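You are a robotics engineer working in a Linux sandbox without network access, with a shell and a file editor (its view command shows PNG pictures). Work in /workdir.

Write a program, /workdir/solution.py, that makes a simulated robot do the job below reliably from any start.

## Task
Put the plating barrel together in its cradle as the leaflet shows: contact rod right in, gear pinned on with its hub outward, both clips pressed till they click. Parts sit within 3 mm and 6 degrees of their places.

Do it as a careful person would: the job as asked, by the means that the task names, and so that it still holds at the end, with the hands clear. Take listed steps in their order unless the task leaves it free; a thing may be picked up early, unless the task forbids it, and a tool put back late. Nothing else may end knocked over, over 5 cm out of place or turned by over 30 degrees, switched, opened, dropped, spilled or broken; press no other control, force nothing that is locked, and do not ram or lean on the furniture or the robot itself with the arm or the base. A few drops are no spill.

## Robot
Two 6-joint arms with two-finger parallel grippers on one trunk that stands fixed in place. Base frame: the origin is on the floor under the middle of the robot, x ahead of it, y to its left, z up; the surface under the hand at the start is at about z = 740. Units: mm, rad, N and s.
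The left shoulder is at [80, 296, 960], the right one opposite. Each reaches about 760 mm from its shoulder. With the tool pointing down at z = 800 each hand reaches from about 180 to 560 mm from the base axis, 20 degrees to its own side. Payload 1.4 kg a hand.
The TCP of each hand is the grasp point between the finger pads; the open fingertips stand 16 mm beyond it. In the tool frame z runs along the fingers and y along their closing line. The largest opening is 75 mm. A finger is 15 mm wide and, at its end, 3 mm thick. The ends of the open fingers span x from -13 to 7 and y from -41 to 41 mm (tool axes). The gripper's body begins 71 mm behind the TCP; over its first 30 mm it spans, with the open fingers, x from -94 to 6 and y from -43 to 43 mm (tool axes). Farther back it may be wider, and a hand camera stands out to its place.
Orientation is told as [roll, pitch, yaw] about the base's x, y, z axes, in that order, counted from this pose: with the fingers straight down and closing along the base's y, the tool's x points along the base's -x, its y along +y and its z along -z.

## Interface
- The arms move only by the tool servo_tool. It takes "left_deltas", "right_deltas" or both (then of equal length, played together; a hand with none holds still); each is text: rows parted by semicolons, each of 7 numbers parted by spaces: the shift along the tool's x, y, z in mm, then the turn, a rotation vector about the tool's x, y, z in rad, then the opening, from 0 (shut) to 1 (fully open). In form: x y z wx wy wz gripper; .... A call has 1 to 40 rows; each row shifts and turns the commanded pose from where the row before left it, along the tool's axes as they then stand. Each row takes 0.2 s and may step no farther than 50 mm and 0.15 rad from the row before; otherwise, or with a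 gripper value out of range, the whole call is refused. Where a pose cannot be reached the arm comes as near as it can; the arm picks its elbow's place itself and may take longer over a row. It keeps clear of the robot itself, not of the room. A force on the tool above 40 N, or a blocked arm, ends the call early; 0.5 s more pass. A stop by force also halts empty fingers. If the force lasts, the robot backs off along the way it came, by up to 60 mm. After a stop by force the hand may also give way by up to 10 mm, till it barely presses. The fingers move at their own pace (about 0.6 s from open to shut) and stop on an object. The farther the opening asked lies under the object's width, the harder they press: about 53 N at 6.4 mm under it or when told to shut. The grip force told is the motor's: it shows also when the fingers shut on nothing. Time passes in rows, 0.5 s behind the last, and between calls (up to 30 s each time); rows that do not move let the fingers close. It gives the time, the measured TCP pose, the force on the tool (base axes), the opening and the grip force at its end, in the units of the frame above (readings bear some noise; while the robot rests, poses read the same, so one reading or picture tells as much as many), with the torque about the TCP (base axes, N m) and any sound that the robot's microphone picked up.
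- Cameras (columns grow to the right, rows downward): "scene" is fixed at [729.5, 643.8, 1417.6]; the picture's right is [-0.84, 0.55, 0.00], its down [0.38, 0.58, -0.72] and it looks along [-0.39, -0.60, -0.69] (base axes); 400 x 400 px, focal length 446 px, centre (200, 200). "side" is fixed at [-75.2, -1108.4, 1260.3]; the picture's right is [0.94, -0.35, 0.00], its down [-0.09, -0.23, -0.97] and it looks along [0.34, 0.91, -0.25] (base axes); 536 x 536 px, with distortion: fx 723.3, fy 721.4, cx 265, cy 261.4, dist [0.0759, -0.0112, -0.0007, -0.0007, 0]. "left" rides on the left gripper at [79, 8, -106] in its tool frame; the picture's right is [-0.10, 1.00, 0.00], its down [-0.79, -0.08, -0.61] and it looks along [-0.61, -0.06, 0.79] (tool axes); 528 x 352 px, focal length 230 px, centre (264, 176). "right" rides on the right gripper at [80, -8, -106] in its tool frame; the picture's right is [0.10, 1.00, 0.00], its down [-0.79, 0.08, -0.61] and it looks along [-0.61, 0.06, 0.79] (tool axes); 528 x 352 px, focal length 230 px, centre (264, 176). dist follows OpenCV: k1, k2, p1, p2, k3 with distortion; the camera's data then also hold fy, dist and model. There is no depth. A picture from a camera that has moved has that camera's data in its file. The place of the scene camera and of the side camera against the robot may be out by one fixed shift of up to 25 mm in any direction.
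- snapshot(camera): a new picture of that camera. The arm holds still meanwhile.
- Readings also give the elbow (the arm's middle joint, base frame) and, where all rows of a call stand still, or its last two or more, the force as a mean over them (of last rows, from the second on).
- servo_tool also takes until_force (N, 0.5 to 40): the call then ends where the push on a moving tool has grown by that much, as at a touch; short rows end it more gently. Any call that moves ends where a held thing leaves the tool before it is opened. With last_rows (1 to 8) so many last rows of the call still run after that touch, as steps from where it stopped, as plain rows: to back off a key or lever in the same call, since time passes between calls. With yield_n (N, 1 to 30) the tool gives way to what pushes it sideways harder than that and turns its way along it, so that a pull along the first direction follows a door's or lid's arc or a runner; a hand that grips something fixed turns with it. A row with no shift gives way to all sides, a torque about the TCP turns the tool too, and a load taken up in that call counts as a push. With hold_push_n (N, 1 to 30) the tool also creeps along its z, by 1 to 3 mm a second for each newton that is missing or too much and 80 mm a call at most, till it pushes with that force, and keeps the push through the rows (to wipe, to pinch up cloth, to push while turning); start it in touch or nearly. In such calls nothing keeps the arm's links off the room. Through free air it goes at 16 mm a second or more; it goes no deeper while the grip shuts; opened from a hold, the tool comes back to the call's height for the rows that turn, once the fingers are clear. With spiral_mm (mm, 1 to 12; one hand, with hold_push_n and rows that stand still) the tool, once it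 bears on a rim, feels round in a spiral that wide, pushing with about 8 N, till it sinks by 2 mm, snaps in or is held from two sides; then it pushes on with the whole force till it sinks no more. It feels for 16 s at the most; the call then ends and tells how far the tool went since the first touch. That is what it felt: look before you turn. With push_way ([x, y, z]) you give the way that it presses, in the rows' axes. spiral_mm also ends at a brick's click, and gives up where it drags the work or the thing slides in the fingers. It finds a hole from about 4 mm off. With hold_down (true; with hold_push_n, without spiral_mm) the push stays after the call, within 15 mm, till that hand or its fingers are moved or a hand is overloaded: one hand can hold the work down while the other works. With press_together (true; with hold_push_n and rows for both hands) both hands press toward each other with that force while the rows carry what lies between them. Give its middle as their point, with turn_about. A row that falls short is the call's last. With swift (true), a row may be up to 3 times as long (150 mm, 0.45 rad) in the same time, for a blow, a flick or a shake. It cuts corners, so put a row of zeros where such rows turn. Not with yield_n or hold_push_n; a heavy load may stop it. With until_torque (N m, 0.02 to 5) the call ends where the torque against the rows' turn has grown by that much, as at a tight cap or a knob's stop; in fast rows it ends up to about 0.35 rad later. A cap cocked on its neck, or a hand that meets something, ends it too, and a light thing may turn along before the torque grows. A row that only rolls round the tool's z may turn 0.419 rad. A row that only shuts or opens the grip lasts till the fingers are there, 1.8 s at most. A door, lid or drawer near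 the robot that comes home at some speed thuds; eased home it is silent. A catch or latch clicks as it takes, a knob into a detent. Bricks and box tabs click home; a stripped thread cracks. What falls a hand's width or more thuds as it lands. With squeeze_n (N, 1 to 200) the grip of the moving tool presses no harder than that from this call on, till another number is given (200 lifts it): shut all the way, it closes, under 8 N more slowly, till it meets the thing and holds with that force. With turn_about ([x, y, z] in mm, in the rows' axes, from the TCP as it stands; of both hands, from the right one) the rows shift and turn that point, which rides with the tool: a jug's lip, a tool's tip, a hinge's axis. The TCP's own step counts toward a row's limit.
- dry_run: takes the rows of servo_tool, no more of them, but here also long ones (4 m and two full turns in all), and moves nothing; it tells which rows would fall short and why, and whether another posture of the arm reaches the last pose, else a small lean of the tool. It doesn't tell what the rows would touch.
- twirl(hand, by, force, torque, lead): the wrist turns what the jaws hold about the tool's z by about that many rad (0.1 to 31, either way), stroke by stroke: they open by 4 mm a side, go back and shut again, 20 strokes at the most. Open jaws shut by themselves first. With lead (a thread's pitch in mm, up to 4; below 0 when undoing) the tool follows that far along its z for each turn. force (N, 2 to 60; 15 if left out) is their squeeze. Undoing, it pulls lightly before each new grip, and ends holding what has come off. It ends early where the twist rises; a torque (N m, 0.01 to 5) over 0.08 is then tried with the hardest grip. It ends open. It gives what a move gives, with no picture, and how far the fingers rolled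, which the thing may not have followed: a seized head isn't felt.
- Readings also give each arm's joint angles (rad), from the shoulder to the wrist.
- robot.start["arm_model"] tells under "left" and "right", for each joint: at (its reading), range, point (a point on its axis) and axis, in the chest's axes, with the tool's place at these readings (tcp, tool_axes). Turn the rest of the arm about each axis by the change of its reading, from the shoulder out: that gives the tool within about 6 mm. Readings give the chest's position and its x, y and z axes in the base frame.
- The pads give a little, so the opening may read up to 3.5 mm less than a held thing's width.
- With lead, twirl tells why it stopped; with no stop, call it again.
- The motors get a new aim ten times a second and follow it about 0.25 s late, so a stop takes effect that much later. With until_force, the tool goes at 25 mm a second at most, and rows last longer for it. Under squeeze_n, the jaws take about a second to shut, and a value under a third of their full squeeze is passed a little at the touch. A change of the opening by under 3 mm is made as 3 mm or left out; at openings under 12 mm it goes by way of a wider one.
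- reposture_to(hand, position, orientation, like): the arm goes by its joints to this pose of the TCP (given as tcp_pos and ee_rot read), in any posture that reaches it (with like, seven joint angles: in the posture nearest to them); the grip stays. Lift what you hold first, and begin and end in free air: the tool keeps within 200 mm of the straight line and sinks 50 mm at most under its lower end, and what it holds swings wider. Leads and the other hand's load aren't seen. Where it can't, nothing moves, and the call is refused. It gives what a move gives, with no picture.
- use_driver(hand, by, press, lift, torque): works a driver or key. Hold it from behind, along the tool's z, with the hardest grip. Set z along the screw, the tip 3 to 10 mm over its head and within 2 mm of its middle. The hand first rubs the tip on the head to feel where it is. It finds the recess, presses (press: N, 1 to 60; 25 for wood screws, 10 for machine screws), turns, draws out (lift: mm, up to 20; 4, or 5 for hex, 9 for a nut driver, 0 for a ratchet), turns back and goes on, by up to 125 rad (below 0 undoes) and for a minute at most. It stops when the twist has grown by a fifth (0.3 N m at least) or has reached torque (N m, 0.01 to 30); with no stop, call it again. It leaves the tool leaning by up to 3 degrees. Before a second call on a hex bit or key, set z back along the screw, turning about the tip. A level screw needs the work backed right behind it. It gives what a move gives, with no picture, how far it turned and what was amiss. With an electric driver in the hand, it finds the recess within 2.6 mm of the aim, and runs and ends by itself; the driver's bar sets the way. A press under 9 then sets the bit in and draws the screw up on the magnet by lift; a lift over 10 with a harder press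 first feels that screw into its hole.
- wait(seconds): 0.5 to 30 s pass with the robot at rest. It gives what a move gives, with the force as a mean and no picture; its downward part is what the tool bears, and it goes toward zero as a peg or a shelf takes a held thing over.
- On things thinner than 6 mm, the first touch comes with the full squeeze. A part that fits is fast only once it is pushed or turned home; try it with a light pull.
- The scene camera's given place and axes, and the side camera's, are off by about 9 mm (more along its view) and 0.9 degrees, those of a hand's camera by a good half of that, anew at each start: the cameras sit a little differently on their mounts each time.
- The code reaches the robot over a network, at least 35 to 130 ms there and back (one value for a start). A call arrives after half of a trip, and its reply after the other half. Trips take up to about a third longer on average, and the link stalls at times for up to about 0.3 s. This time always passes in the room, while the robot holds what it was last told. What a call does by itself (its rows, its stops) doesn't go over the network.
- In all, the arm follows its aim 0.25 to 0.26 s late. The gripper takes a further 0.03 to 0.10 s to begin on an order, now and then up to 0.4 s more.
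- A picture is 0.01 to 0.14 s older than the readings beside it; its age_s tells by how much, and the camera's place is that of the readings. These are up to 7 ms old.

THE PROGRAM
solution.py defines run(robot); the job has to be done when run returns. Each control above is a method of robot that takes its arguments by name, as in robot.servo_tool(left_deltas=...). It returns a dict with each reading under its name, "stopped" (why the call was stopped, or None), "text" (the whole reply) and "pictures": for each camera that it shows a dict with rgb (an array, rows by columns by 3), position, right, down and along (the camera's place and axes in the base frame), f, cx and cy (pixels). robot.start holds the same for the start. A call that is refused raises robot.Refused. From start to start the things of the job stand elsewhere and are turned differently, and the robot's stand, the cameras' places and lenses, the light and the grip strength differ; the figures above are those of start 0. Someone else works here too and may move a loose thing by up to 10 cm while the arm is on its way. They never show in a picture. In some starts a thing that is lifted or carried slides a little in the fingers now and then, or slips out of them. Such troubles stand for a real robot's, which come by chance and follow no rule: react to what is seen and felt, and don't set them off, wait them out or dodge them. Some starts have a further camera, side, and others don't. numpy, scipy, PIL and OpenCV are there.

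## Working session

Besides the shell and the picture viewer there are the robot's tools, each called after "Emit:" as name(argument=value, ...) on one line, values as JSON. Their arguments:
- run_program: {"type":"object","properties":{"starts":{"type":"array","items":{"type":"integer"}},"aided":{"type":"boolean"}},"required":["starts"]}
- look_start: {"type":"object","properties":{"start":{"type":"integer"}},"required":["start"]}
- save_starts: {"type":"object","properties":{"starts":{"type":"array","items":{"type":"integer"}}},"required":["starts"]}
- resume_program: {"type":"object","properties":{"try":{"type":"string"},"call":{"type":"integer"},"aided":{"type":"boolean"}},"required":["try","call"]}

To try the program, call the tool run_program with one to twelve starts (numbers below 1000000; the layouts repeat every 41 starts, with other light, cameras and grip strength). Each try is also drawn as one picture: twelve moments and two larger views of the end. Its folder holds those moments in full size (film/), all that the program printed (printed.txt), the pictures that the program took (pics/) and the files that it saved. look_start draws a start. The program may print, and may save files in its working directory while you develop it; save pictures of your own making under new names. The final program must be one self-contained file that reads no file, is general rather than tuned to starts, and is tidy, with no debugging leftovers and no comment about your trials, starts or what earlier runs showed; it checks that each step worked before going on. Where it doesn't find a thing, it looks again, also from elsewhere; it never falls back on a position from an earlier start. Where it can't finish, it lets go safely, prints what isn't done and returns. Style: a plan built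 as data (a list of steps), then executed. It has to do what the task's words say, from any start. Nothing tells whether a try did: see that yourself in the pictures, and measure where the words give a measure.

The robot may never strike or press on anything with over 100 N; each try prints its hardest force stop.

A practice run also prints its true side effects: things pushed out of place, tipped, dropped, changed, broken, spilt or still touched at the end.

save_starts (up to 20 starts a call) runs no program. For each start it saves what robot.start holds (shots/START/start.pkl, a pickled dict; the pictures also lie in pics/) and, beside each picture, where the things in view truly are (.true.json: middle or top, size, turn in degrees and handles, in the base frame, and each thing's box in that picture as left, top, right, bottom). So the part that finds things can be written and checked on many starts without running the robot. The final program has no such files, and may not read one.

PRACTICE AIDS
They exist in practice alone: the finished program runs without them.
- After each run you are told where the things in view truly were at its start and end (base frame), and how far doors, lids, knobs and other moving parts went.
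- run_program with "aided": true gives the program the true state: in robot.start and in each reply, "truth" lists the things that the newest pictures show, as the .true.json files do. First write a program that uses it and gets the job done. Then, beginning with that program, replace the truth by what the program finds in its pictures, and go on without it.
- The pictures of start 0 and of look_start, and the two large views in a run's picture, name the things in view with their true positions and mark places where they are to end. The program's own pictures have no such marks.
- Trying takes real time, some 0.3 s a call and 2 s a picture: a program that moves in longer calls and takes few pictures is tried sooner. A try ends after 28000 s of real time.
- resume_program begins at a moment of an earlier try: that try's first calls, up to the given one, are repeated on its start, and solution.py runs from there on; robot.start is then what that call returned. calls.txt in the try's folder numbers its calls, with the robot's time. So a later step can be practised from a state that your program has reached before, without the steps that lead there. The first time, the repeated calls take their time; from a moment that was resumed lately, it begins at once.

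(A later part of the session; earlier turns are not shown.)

```bash
cd /workdir && cat src/j_assemble.py; cat dev/x4.py dev/rec.py
```

```text
# ---------------------------------------------------------------- putting parts in

@dataclass(eq=False)
class Course:
    """The straight way on which a hand brings what it holds, or its fingertips, to a step's seat."""

    arm: Arm
    step: Step
    seat: np.ndarray          # where the held frame ends, in the drum's frame
    tip: np.ndarray           # the point that leads, in the held frame
    drum: np.ndarray          # the drum's pose as this hand last saw it
    known: np.ndarray = None  # and what is known of that
    askew: float = 0.0
    aside: np.ndarray = 0.0   # how far beside the way it feels
    told: float = 0.0         # the depth last commanded

    def tool(self, depth):
        along = shift(self.aside - np.multiply.outer(depth, self.step.way))
        return self.drum @ along @ spin(2, self.askew) @ self.seat @ inv(self.arm.held)

    @property
    def point(self):
        return put(self.arm.held, self.tip)

    @property
    def way(self):
        return self.drum[:3, :3] @ self.step.way

    @property
    def reached(self):
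        return (put(self.tool(0), self.point) - put(self.arm.tool(), self.point)) @ self.way

    @property
    def push(self):
        return -self.arm.force @ self.way


class Assembler(Handler):
    TRIES = 8
    GRAIN = sure(0.3, 0.3, 0.3, 0.003, 0.003, 0.003)    # no picture tells a pose more finely
    FEELERS = np.array([(0, 1), (0, -1), (1, 0), (-1, 0), (1, 1), (-1, -1), (-1, 1), (1, -1), (0, 2), (0, -2), (2, 0), (-2, 0)])
    SLOT_FEELERS = np.array([(0.6, 0), (-0.6, 0), (0, 1), (0, -1), (1.1, 0), (-1.1, 0)])

    def __init__(self, robot):
        super().__init__(robot)
        self.done = {}

    def see_drum(self, sight, step):
        """The drum's frame as this picture shows it, and what is known of that."""
        held = [(arm.thing.kind.shape, arm.tool() @ arm.held) for arm in self.arms.values() if arm.thing]
        held += [(gripper_shape(arm.side, arm.width), arm.tool()) for arm in self.arms.values() if arm is not sight.arm]
        covers = sight.covers(self.in_the_way(["drum"]) + held, 0.8)
        drum, known = self.drum, sure(2, 2, 2, 0.01, 0.01, 0.01)
        for reach, prior in ((4, known), (12, known / 6)):
            fit = sight.fit(DRUM, self.drum, covers, prior, reach)
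            if fit.quality > 0.25 + reach / 200 and fit.amount > 7 * reach:
                drum, known = sight.camera @ fit.pose, prior + chained(fit.information, self.GRAIN)
                break
        return self.by_ribs(sight, step, drum, held) if step.clicks else drum, known

    def by_ribs(self, sight, step, drum, held):
        """Shift the drum's frame till a clip's seat lies between the door's ribs, seen by where their red ends."""
        x, y, side = combos(np.arange(-20, 21, 2), RIBS, (-1, 1))
        facing = side * (put(inv(drum), sight.camera[:3, 3])[1] - y) > 0
        edges, outward = put(drum, np.c_[x, y + 1.4 * side, 58.2 - 2 * facing]), np.outer(side, drum[:3, 1])
        clips = [(CLIP.shape, drum @ inv(self.drum) @ thing.pose) for done, thing in self.done.items() if done.clicks]
        weights = sight.shows(edges + outward, sight.covers(held + clips, 1.2)) * np.where(y * step.seat[1, 3] > 0, 1, 0.15)
        shifts = np.arange(-5, 5.1, 0.2)

        def redness(out):
            points = put(inv(sight.camera), edges + out * outward + shifts[:, None, None] * drum[:3, 1])
            return sight.picture.at(sight.picture.chroma[..., 0], sight.picture.project(points)).clip(max=0.7) @ weights

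        fall = (redness(-0.9) - redness(0.9)) / max(weights.sum(), 12)
        peak = np.maximum(0, fall - 0.6 * fall.max())
        return drum @ shift(0, shifts @ peak / peak.sum(), 0) if fall.max() > 0.08 else drum

    def watch(self, course):
        """Let the other hand see, from two sides, how the held part stands to the drum; corrects both by that."""
        arm, step, kind = course.arm, course.step, course.arm.thing.kind
        part = first = inv(course.drum) @ arm.tool() @ arm.held
        hold, frame_known = self.hold(arm, 2.5, 0.035), turned(course.known, part)
        known = chained(hold, frame_known)
        target, closing = put(arm.tool() @ arm.held, kind.tip), arm.tool()[:3, 1]
        liking = lambda directions: np.abs(directions @ closing) + 0.4 * np.minimum(directions[:, 2], 0.5)
        for _ in range(2):
            sight = self.look_at(target, (170, 270), liking)
            if sight is None:
                break
            drum, unsure = self.see_drum(sight, step)
            view, unsure = inv(sight.camera) @ drum @ part, turned(unsure, part)
            others = [(shape, drum @ inv(self.drum) @ pose) for shape, pose in self.in_the_way()]
            covers = sight.covers(others + [(gripper_shape(arm.side, arm.width), drum @ part @ inv(arm.held))], 1.5)
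            mark, fit, prior = self.fit_held(sight, arm, view, covers, known, unsure)
            if mark > 0.25:
                if prior is not known:
                    hold = self.hold(arm, 5, 0.15)
                part = part @ twist(np.linalg.solve(prior, chained(prior, unsure) @ untwist(inv(view) @ fit.pose)))
                known = prior + chained(fit.information, unsure, self.GRAIN)
                avoided = np.c_[step.way, unit(sight.camera[:3, 3] - target)]
                liking = lambda directions: -((directions @ avoided) ** 2) @ (0.5, 1)
        arm.held = arm.held @ twist(np.linalg.solve(hold, chained(hold, frame_known) @ untwist(inv(first) @ part)))
        course.drum = arm.tool() @ arm.held @ inv(part)
        self.park(self.other(arm))

    def measure(self, course):
        """Bring the hold and the drum's pose up to date with the hand's own camera; false if that leaves doubt."""
        sight, thing = self.snap(course.arm), course.arm.thing
        steady = thing and thing.kind.plain and self.see_held(sight)
        course.drum, course.known = self.see_drum(sight, course.step)
        mouth = shift(put(course.seat, course.tip) - course.step.entry * course.step.way)
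        spread = np.linalg.inv(turned(course.known, mouth))[:3, :3]
        return steady and np.trace(spread) - course.step.way @ spread @ course.step.way < 1.3 ** 2

    def move(self, course, depth, tries=0, *free):
        course.told = depth
        if tries:
            self.aim(course.arm, course.tool(depth), course.point, tries, *free)
        else:
            self.glide(course.arm, course.tool(depth), rest=0)

    def line_up(self, course, short, doubtful):
        """Measure close before the mouth, and come into line with it."""
        arm, step = course.arm, course.step
        self.move(course, step.entry + 13, 1)
        doubtful = not self.measure(course) or doubtful
        if doubtful:
            self.watch(course)
        postures, reach = arm.reach(course.tool(np.linspace(short, step.entry, 3)))
        if reach.min() < 0.02 or self.room(arm, postures, arm.width, but=[arm.thing], alone=True).min() < -4:
            raise Trouble(f"the {step.kind.name} has slid in the fingers")
        if not doubtful:
            self.move(course, step.entry + 7, 2)
            course.drum, course.known = self.see_drum(self.snap(arm), step)
        self.move(course, step.entry + 5, 4)

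    def advance(self, course, end):
        """Go on in strides to a depth; false if something holds the hand up before it, or pushes it aside."""
        arm, step = course.arm, course.step
        while course.reached > end:
            guided = course.reached < step.entry - step.throat
            self.move(course, course.told - (np.clip(course.reached - end, 2.5, 8) if guided else 2.5))
            inside = course.reached < step.entry - 3
            if 0.5 * (course.reached - course.told) + 0.25 * course.push > (4.6 if guided else 3.4):
                break
            miss = self.miss(arm, course.tool(course.told), course.point, course.way)
            if inside and np.linalg.norm(miss) > 3.8 + guided:
                break
            self.correct(arm, course.tool(course.told), course.point, miss, 1.8 * inside)
        return course.reached <= end

    def push_home(self, course):
        """Push with the step's force; false if a click was due and did not come."""
        step = course.step
        if step.clicks:
            self.measure(course)
            self.move(course, 4, 4)
            self.advance(course, 2)
        while course.push < step.force and course.reached - course.told < 5 + 0.65 * step.force:
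            if step.clicks and self.clicked or course.told < -12 - step.force:
                break
            self.move(course, course.told - 3.5)
        return self.clicked or not step.clicks

    def feel_in(self, course, end, feelers, home=False):
        """Advance to a depth, and there push the part home; wherever it is held up, try a little to the side."""
        across = np.array([EX, np.cross(course.step.way, -EX)]) * course.step.play
        stuck, self.clicked = np.inf, False
        while not (self.advance(course, end) and (not home or self.push_home(course))):
            if max(course.reached, 0) < stuck - 3.5:
                stuck, untried = max(course.reached, 0), list(course.aside + feelers @ across)
            if not untried:
                return False
            course.aside = untried.pop(0)
            self.move(course, stuck + 5.5, 1, course.way)
        return True

    def pass_mouth(self, course, feelers):
        """Dip a plate into the mouth askew, and turn it into line between the rim and the ribs of its slot."""
        arm, step = course.arm, course.step
        if not self.feel_in(course, step.entry - 5, feelers):
            return False
        course.aside, depth, walls = course.aside * EX, step.entry - 3.7, course.drum[:3, 0]
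        for course.askew in course.askew * np.array([1, 0.5, 0]):
            self.move(course, depth, 2, walls, 1.3)
        arm.way_out, course.aside = course.tool(step.entry + self.HOVER), np.zeros(3)
        self.measure(course)
        course.aside = -0.5 * (self.miss(arm, course.tool(depth), course.point) @ walls) * EX
        self.move(course, depth, 3, walls, 1.0)
        return True

    def in_line(self, course):
        """Whether the hand's camera shows the part on the line of its slot, and not beside it."""
        part = inv(self.see_drum(self.snap(course.arm), course.step)[0]) @ course.arm.tool() @ course.arm.held
        return abs(put(part, course.step.kind.heel[0])[1] - course.seat[1, 3]) < 3.2

    def put_in(self, arm, step, seat, short):
        """Bring the held part to its seat, or as near as its grip allows, and let go."""
        hover, end = step.entry + self.HOVER, short + min(4, step.entry / 3)
        course = Course(arm, step, seat, step.kind.tip, self.drum, askew=step.askew * np.array([1, -1, 0.6, -0.6, 0]))
        postures, reach = arm.reach(course.tool(hover))
        roomy = self.room(arm, postures, arm.width, alone=True) > 5
        askew = course.askew = course.askew[np.argmax(np.minimum(reach, 0.3) * roomy + np.abs(course.askew))]
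        self.travel(arm, arm.reach(course.tool(hover))[0])
        for attempt in range(3):
            course.askew, course.aside, feelers = askew, np.zeros(3), self.FEELERS[:4 + 4 * attempt]
            arm.way_out = course.tool(hover)
            self.line_up(course, short, attempt > 0)
            if step.askew:
                home = (self.pass_mouth(course, feelers) and self.feel_in(course, end, self.SLOT_FEELERS, not short)
                        and self.in_line(course))
            else:
                home = self.feel_in(course, end, feelers, not short)
            if home:
                arm.way_out = course.tool(max(short + 32, min(step.entry, 45)))
                self.let_go(arm, "placed", 1.0)
                return
            arm.trim = np.zeros(6)
            self.move(course, step.entry + 9)
        raise Trouble(f"the {step.kind.name} would not go in")

    def inspect(self, step, thing):
        """Look at a part that was put in; gives its pose in the drum's frame, or None if it is not seen there."""
        kind = step.kind
        highest = put(self.drum @ step.seat, np.vstack(kind.shape.hulls))[:, 2].max()
        top = np.r_[put(self.drum @ step.seat, kind.heel[0])[:2], highest + 2]
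        sight = self.look_at(top, (150, 200), lambda directions: np.abs(directions) @ step.view, [thing])
        if sight is None:
            return None
        drum = self.see_drum(sight, step)[0]
        others = [(DRUM, drum)] + [(other.kind.shape, drum @ inv(self.drum) @ other.pose)
                                   for other in self.done.values() if other is not thing]
        covers, back = sight.covers(others, -0.3), inv(sight.camera) @ drum
        prior = turned(sure(*(0.9 + 3 * np.abs(step.way)), 0.03, 0.03, 0.03), frame(step.seat[:3, :3], np.zeros(3)))
        guesses = [shift(-depth * step.way) @ step.seat for depth in np.arange(0, min(step.entry + 5, 64), 3.0)]
        views = back @ np.array(guesses + [step.seat @ move for move in step.ajar])
        fits = [Fit(kind.shape, sight.picture, covers, view, view, prior, (2, 1.2, 0.7, 0.5)) for view in views]
        marks = [sight.rate(kind, fit, covers) * (1.1 if fit is fits[0] else 1) for fit in fits]
        return inv(back) @ fits[np.argmax(marks)].pose if max(marks) > 0.2 else None

    def press(self, step, thing, depth):
        """Push a part home with the fingertips."""
        heel, opening = step.kind.heel
        rolls, leans = combos(np.arange(24) * 15 * DEG, np.arange(-42, 73, 6) * DEG)
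        facing = frame(np.c_[EX, np.cross(step.way, EX), step.way], put(step.seat, heel))
        seats = facing @ spin(2, rolls) @ spin(1, -leans)
        holds = shift(np.where(leans > 0, 7.0, -6.5) * np.minimum(1, np.abs(leans) / 0.1), 0, 16.2)
        ways = self.drum @ shift(-np.outer([0, depth + 4, depth + self.HOVER], step.way)) @ (seats @ inv(holds))[:, None]
        close = ["drum"] + list(self.done.values())
        merits = [self.fitness(arm, ways, np.full(len(ways), opening), [thing], close) - np.abs(leans - 0.2)
                  for arm in self.arms.values()]
        hand, k = np.unravel_index(np.argmax(merits), (2, len(ways)))
        if merits[hand][k] == -np.inf:
            raise Trouble(f"no hand can press the {step.kind.name}")
        arm = self.arms[HANDS[hand]]
        course = Course(arm, step, seats[k], np.zeros(3), self.drum)
        self.take(arm)
        arm.opening, arm.held = opening, holds[k]
        arm.way_out = course.tool(depth + self.HOVER)
        self.travel(arm, arm.reach(arm.way_out)[0])
        self.measure(course)
        self.move(course, depth + 6, 3)
        self.advance(course, 3)
        self.push_home(course)
        self.back_out(arm)

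    def settle(self, step, thing):
        """See that a part that was put in is home. If it isn't, press it, or else leave it to be taken anew."""
        pressed = 0
        for _ in range(6):
            pose = self.inspect(step, thing)
            if pose is None:
                continue
            thing.pose = self.drum @ pose
            points = np.vstack(step.kind.shape.hulls)
            off = put(step.seat, points) - put(pose, points)
            depths = off @ step.way - 0.9 * bool(pressed)
            ajar = np.linalg.norm(np.cross(off.mean(0), step.way)) > 3
            tilt = np.linalg.norm(np.cross(untwist(pose @ inv(step.seat))[3:], step.way))
            if depths.mean() < 1.9 and depths.max() < 3.3 and tilt < 0.09 and not ajar:
                return
            if pressed == 3 or ajar and step.ajar:
                break
            if depths.mean() > 1:
                self.press(step, thing, depths.max())
                pressed += 1
        if pose is None:
            thing.state, thing.trust, thing.pose = "loose", 0.0, None
        elif step.way[2]:
            thing.state, thing.trust, thing.lift = "loose", 0.4, max(LIFT, step.entry + 15)
        raise Trouble(f"the {step.kind.name} is not in its place")

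    def carry_out(self, step):
        thing = None
        for _ in range(self.TRIES):
            try:
                for arm in self.arms.values():
                    if arm.thing:
                        self.put_away(arm)
                while thing is None or thing.state != "placed":
                    thing = self.locate(step.kind)
                    choice, direct = self.choose(thing, step)
                    self.take_up(thing, choice)
                    if direct:
                        self.put_in(choice.arm, step, choice.goal, step.kind.shorts[choice.grip])
                    else:
                        thing.detours += 1
                        self.set_down(choice.arm, choice.goal)
                        thing.shunned = 0.0
                if not step.clicks:
                    self.settle(step, thing)
                self.done[step] = thing
                return
            except TROUBLES as trouble:
                print(f"{step.name}: {trouble}")
                self.recover()
        raise Trouble(f"gave up on the {step.kind.name}")

    def finish(self):
        """Set down what is still held and take the hands away."""
        for arm in self.arms.values():
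            for _ in range(2):
                try:
                    if arm.thing:
                        self.put_away(arm)
                    self.park(arm)
                    break
                except TROUBLES as trouble:
                    print(trouble)
                    self.recover()


def run(robot):
    assembler = Assembler(robot)
    try:
        assembler.survey()
        for step in PLAN:
            assembler.carry_out(step)
    except TROUBLES as trouble:
        print(trouble)
    assembler.finish()
    undone = [step.name for step in PLAN if step not in assembler.done]
    print("Not done: " + "; ".join(undone) if undone else "The barrel is put together.")
# development only: traces
_run=run;_T0=_tm.process_time();_KN={BAFFLE:'baffle plate',ROD:'contact rod',GEAR:'drive gear',PIN:'lock pin',DOOR:'barrel door',CLIP:'door clip'}
_F=[];_Fi=Fit.__init__
def _fi(s,shape,pictures,covers,*a):
    _Fi(s,shape,pictures,covers,*a);s.shape,s.covers,s.picture=shape,covers,pictures;_F.append(s);_F[:]=[f for f in _F[-60:] if f.picture is pictures]
    if shape is not DRUM and len(getattr(pictures,'fits',range(99)))<20: pictures.fits.append(s)
Fit.__init__=_fi
def _log(s,*a):
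    with open('trace.txt','a') as f: print('%3d %4.0fs'%(len(s.robot.log),s.robot.t),*a,file=f)
def _over(s,sight,tag,pick):
    L=[f for f in _F if f.picture is sight.picture and pick(f)]
    if L:
        f=L[-1];s.robot.note(tag=tag,pic=sight.n,px=sight.picture.outline(f.shape,f.pose,f.covers)[1].astype(np.float32),q=f.quality,view=f.pose);return f
def _v(x,n=1): return '['+' '.join('%.*f'%(n,a) for a in x)+']'
def _d(A,B): x=untwist(inv(A)@B);return _v(x[:3])+_v(x[3:]/DEG)
_As=Assembler
class Assembler(_As):
    def snap(s,arm):
        g=super().snap(arm);g.n=len(s.robot.log)-1;s.last=g;g.fits=g.picture.fits=[];getattr(s,'watched',[]).append(g);del getattr(s,'watched',[])[:-2]
        s.robot.note(tag='snap',pic=g.n,hand=arm.hand,posture=g.posture,width=g.width,errors=arm.errors,mount=arm.mount,cast=arm.cast,drum=s.drum,held=arm.held if arm.thing else None,
            things=[(KINDS.index(t.kind),t.pose,t.trust,t.state) for t in s.things],fixtures={k:v[1] for k,v in s.fixtures.items()});return g
    def err(s,t):
        T=s.robot.truth
        if t.pose is None or _KN[t.kind] not in T or 'barrel drum' not in T: return ''
        if not hasattr(s,'off'): s.off=s.drum[:3,3]-(np.array(T['barrel drum'][0]['centre'])+[0,13,-6])
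        return min((t.middle-s.off-np.r_[x['centre'],750][:3] for x in T[_KN[t.kind]]),key=np.linalg.norm).round(1)
    def find_leaflet(s): super().find_leaflet();s.qs=_v([g.drum.quality if g.drum else 0 for g in s.sights[2:]],2)
    def survey(s):
        super().survey();_log(s,'survey cpu %.0f'%(_tm.process_time()-_T0),'drum',_v(s.drum[:3,3]),'leaflet',s.fixtures['leaflet'][0] is LEAFLET,_v((inv(s.drum)@s.fixtures['leaflet'][1])[:2,3],0),'q',s.qs,'cast',[_v(a.cast,2) for a in s.arms.values()])
        for t in s.things: _log(s,'  ',t.kind.name,'%.2f'%t.trust,'' if t.pose is None else _v(put(inv(s.drum),t.middle),0),s.err(t))
    def locate(s,kind):
        t=super().locate(kind);_log(s,'locate',kind.name,'%.2f'%t.trust,_v(put(inv(s.drum),t.middle),0),s.err(t));_over(s,t.sight,'locate',lambda f:np.allclose(t.sight.camera@f.pose,t.pose));return t
    def choose(s,t,step):
        c,d=super().choose(t,step);k=t.kind;T=t.pose@k.grips[c.grip]
        _log(s,'choose',c.arm.hand,'direct' if d else 'detour','merit %.1f width %.0f lean %.0f spot'%(c.merit,k.widths[c.grip],np.degrees(np.arcsin(-T[2,0]))),'cpu %.0f'%(_tm.process_time()-_T0));s.cur=t;s.was=t.pose;return c,d
    def lower(s,arm,tool,hs):
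        point=s.PADS
        if not arm.thing:
            f=_over(s,s.last,'pregrasp',lambda f:np.allclose(s.last.camera@f.pose,s.cur.pose));_log(s,' pregrasp q %.2f'%(f.quality if f else 0),_d(s.was,s.cur.pose),s.err(s.cur))
        h=super().lower(arm,tool,hs);_log(s,' lower %.1f'%h,'miss',_v(s.miss(arm,tool,point)),'F',_v(arm.force,0));return h
    def grip(s,arm,o,**k): super().grip(arm,o,**k);_log(s,' grip %.0f -> %.1f'%(o,arm.width))
    def see_held(s,g):
        a=g.arm;H=a.held;r=super().see_held(g);f=_over(s,g,'held',lambda f:np.allclose(a.mount@f.pose,a.held));k=a.thing.kind;m=f.quality if f else 0
        _log(s,' held %.2f'%m,'tip',_v(put(a.held,k.tip)-put(H,k.tip)),'turn',_v(untwist(a.held@inv(H))[3:]/DEG),'w %.1f'%a.width,'' if r else 'DOUBT');return r
    def by_ribs(s,g,step,drum,held):
        D=super().by_ribs(g,step,drum,held);s.ribs='ribs %.1f'%(inv(drum)@D)[1,3];return D
    def see_drum(s,g,step):
        s.ribs='';D,K=super().see_drum(g,step);L=[f for f in _F if f.picture is g.picture and f.shape is DRUM];f=max(L,key=lambda f:f.quality*min(1,f.amount/100)**.5);_over(s,g,'drum',lambda x:x is f)
        p=put(step.seat,step.kind.tip)-step.entry*step.way
        _log(s,' drum %.2f/%.0f'%(f.quality,f.amount),s.ribs,'mouth',_v(put(D,p)-put(s.drum,p)),_v(untwist(inv(s.drum)@D)[3:]/DEG));s.D=D;return D,K
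    def true(s,c):
        T={};k=c.step.kind
        for t in s.robot.log[s.last.n][2].get('truth') or []: T.setdefault(t['name'],[]).append(t)
        if _KN[k] not in T or 'barrel drum' not in T or not c.arm.thing: return ''
        est=put(inv(c.drum)@c.arm.tool()@c.arm.held,k.middle);o=np.array(T['barrel drum'][0]['centre'])+[0,13,-6]
        return 'ERR '+_v(min((est-(np.r_[t['centre'],0][:3]-o) for t in T[_KN[k]]),key=np.linalg.norm))
    def measure(s,c):
        r=super().measure(c);_log(s,' measured',bool(r),s.true(c));return r
    def move(s,c,depth,tries=0,*a):
        n=len(s.robot.log);super().move(c,depth,tries,*a);m=s.miss(c.arm,c.tool(depth),c.point)
        t='%.0f:%.1f%s%s'%(depth,c.reached,_v(np.delete(-m,np.abs(c.way).argmax())),'F%.0f'%c.push)+('*' if s.robot.log[-1][2].get('heard') else '')
        if hasattr(s,'rows'): s.rows.append(t)
        else: _log(s,'  move',t,'x%d'%(len(s.robot.log)-n),'aside',_v(np.zeros(3)+c.aside),'trim',_v(c.arm.trim[:3]))
    def _rows(s,name,f,*a):
        old=s.__dict__.get('rows');s.rows=[];r=None
        try: r=f(*a);return r
        finally:
            rows=s.rows;del s.rows
            if old is not None: s.rows=old
            _log(s,' '+name,r,' '.join(rows if len(rows)<14 else rows[:8]+['..']+rows[-4:]))
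    def advance(s,*a): return s._rows('advance',super().advance,*a)
    def push_home(s,*a): return s._rows('push',super().push_home,*a)
    def in_line(s,c):
        r=super().in_line(c);_log(s,' in line',r,_v(put(inv(s.D)@c.arm.tool()@c.arm.held,c.step.kind.heel[0])));return r
    def put_away(s,a): _log(s,'put away');super().put_away(a)
    def inspect(s,step,t):
        d=super().inspect(step,t);g=s.last;back=inv(g.camera)@s.D;L=[f for f in _F if f.picture is g.picture and f.shape is step.kind.shape]
        if L:
            f=max(L,key=lambda f:f.quality*min(1,.4+g.paint(step.kind,f.pose,f.covers)[0]));_over(s,g,'inspect',lambda x:x is f);P=inv(back)@f.pose
            tr=[(np.round(np.array(x['centre'])+getattr(s,'off',0)-s.drum[:3,3],1).tolist(),x['yaw'],x.get('tilt')) for x in s.robot.truth.get(_KN[step.kind],[]) if len(x['centre'])==3]
            _log(s,'inspect',d is not None,'q %.2f'%f.quality,_v(P[:3,3]-step.seat[:3,3]),_v(untwist(P@inv(step.seat))[3:]/DEG),tr)
        return d
    def watch(s,c):
        a=c.arm;H=a.held;s.watched=[];P=inv(c.drum)@a.tool()@H;super().watch(c);k=c.step.kind;q=[];Q=inv(c.drum)@a.tool()@a.held
        for g in s.watched:
            L=[f for f in g.fits if f.shape is k.shape];f=max(L,key=lambda f:f.quality*min(1,f.amount/100)**.5);q.append('%.2f/%.0f'%(f.quality,f.amount)+_v(unit(g.camera[:3,3]-put(a.tool()@H,k.tip))))
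            s.robot.note(tag='watch',pic=g.n,px=g.picture.outline(f.shape,f.pose,f.covers)[1].astype(np.float32),q=f.quality,view=f.pose)
        _log(s,' watch',*q,'tip',_v(put(Q,k.tip)-put(P,k.tip)),'turn',_v(untwist(Q@inv(P))[3:]/DEG),s.true(c))
    def press(s,*a): _log(s,'press');super().press(*a)
    def recover(s):
        if 'where it was' in repr(__import__('sys').exc_info()[1]): _log(s,[('%.2f/%.0f'%(f.quality,f.amount),_d(s.was,s.last.camera@f.pose)) for f in s.last.fits[:5]])
        _log(s,'TROUBLE',repr(__import__('sys').exc_info()[1]));super().recover()
    def carry_out(s,step):
        k=PLAN.index(step)
        if k>=STOP: raise Trouble('stop')
        if step in s.done: return
        _log(s,'STEP',k,step.name)
        with open('state%d.pkl'%k,'wb') as f: _P(f).dump(({a:b for a,b in s.__dict__.items() if a not in('robot','last','watched','rows')},s.robot.truth))
        super().carry_out(step)
_ID=[*KINDS,*PLAN,DRUM,JIG,LEAFLET,BAFFLE.holder,ROD.holder]
class _P(_pk.Pickler):
    def persistent_id(s,o):
        if isinstance(o,Sight): return 'none'
        if type(o) is Arm: return ('arm',o.hand,{k:v for k,v in o.__dict__.items()})
        if type(o) is Thing: return ('thing',id(o),dict(o.__dict__))
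        for i,x in enumerate(_ID):
            if o is x: return i
        if type(o) is Shape: return ('shape',dict(o.__dict__))
class _U(_pk.Unpickler):
    seen={}
    def persistent_load(s,p):
        if p=='none': return None
        if isinstance(p,int): return _ID[p]
        if p[0]=='shape': o=Shape(1);o.__dict__.update(p[1]);return o
        if p[:2] not in s.seen:
            o=s.seen[p[:2]]=Arm(p[1],s.start) if p[0]=='arm' else Thing(None);o.__dict__.update(p[2])
        return s.seen[p[:2]]
def _resume(s):
    u=_U(open(RESUME,'rb'));u.start=s.robot._first;d,s.robot.truth=u.load();s.__dict__.update(d);s.sights=[]
    for a in s.arms.values(): a.read(s.robot.start)
STOP=99;RESUME=None
def run(robot):
    R=Rec(robot)
    if RESUME:
        R._first=_pk.load(open(RESUME.rsplit('/',1)[0]+'/log.pkl','rb'))['start'];R.start={**R._first,**{k:v for k,v in robot.start.items() if k!='pictures'}};Assembler.survey=_resume
    try: _run(R)
    finally: R.save();print('t %.0f cpu %.0f MB %d'%(R.t,_tm.process_time()-_T0,__import__('resource').getrusage(0).ru_maxrss//1024))
# development only: records every call
import pickle as _pk,time as _tm
np.set_printoptions(suppress=True,precision=2,linewidth=200)
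class Rec:
    def __init__(s,robot):
        s._r=robot;s.start=robot.start;s.Refused=robot.Refused;s.log=[];s.notes=[];s.t=0;s.truth={};s._t(robot.start)
    def _t(s,r):
        names={t['name'] for t in r.get('truth') or []}
        for n in names:
            L=[t for t in r['truth'] if t['name']==n]
            if len(L)>=len(s.truth.get(n,[])): s.truth[n]=L
    def __getattr__(s,name):
        def call(**kw):
            r=getattr(s._r,name)(**kw);s.t=r.get('t',s.t);s._t(r)
            k=dict(r)
            if name!='snapshot': k.pop('pictures',None)
            s.log.append((name,kw,k));return r
        return call
    def note(s,**kw): s.notes.append(dict(n=len(s.log),**kw))
    def save(s): _pk.dump(dict(start=s.start,log=s.log,notes=s.notes),open('log.pkl','wb'))
```

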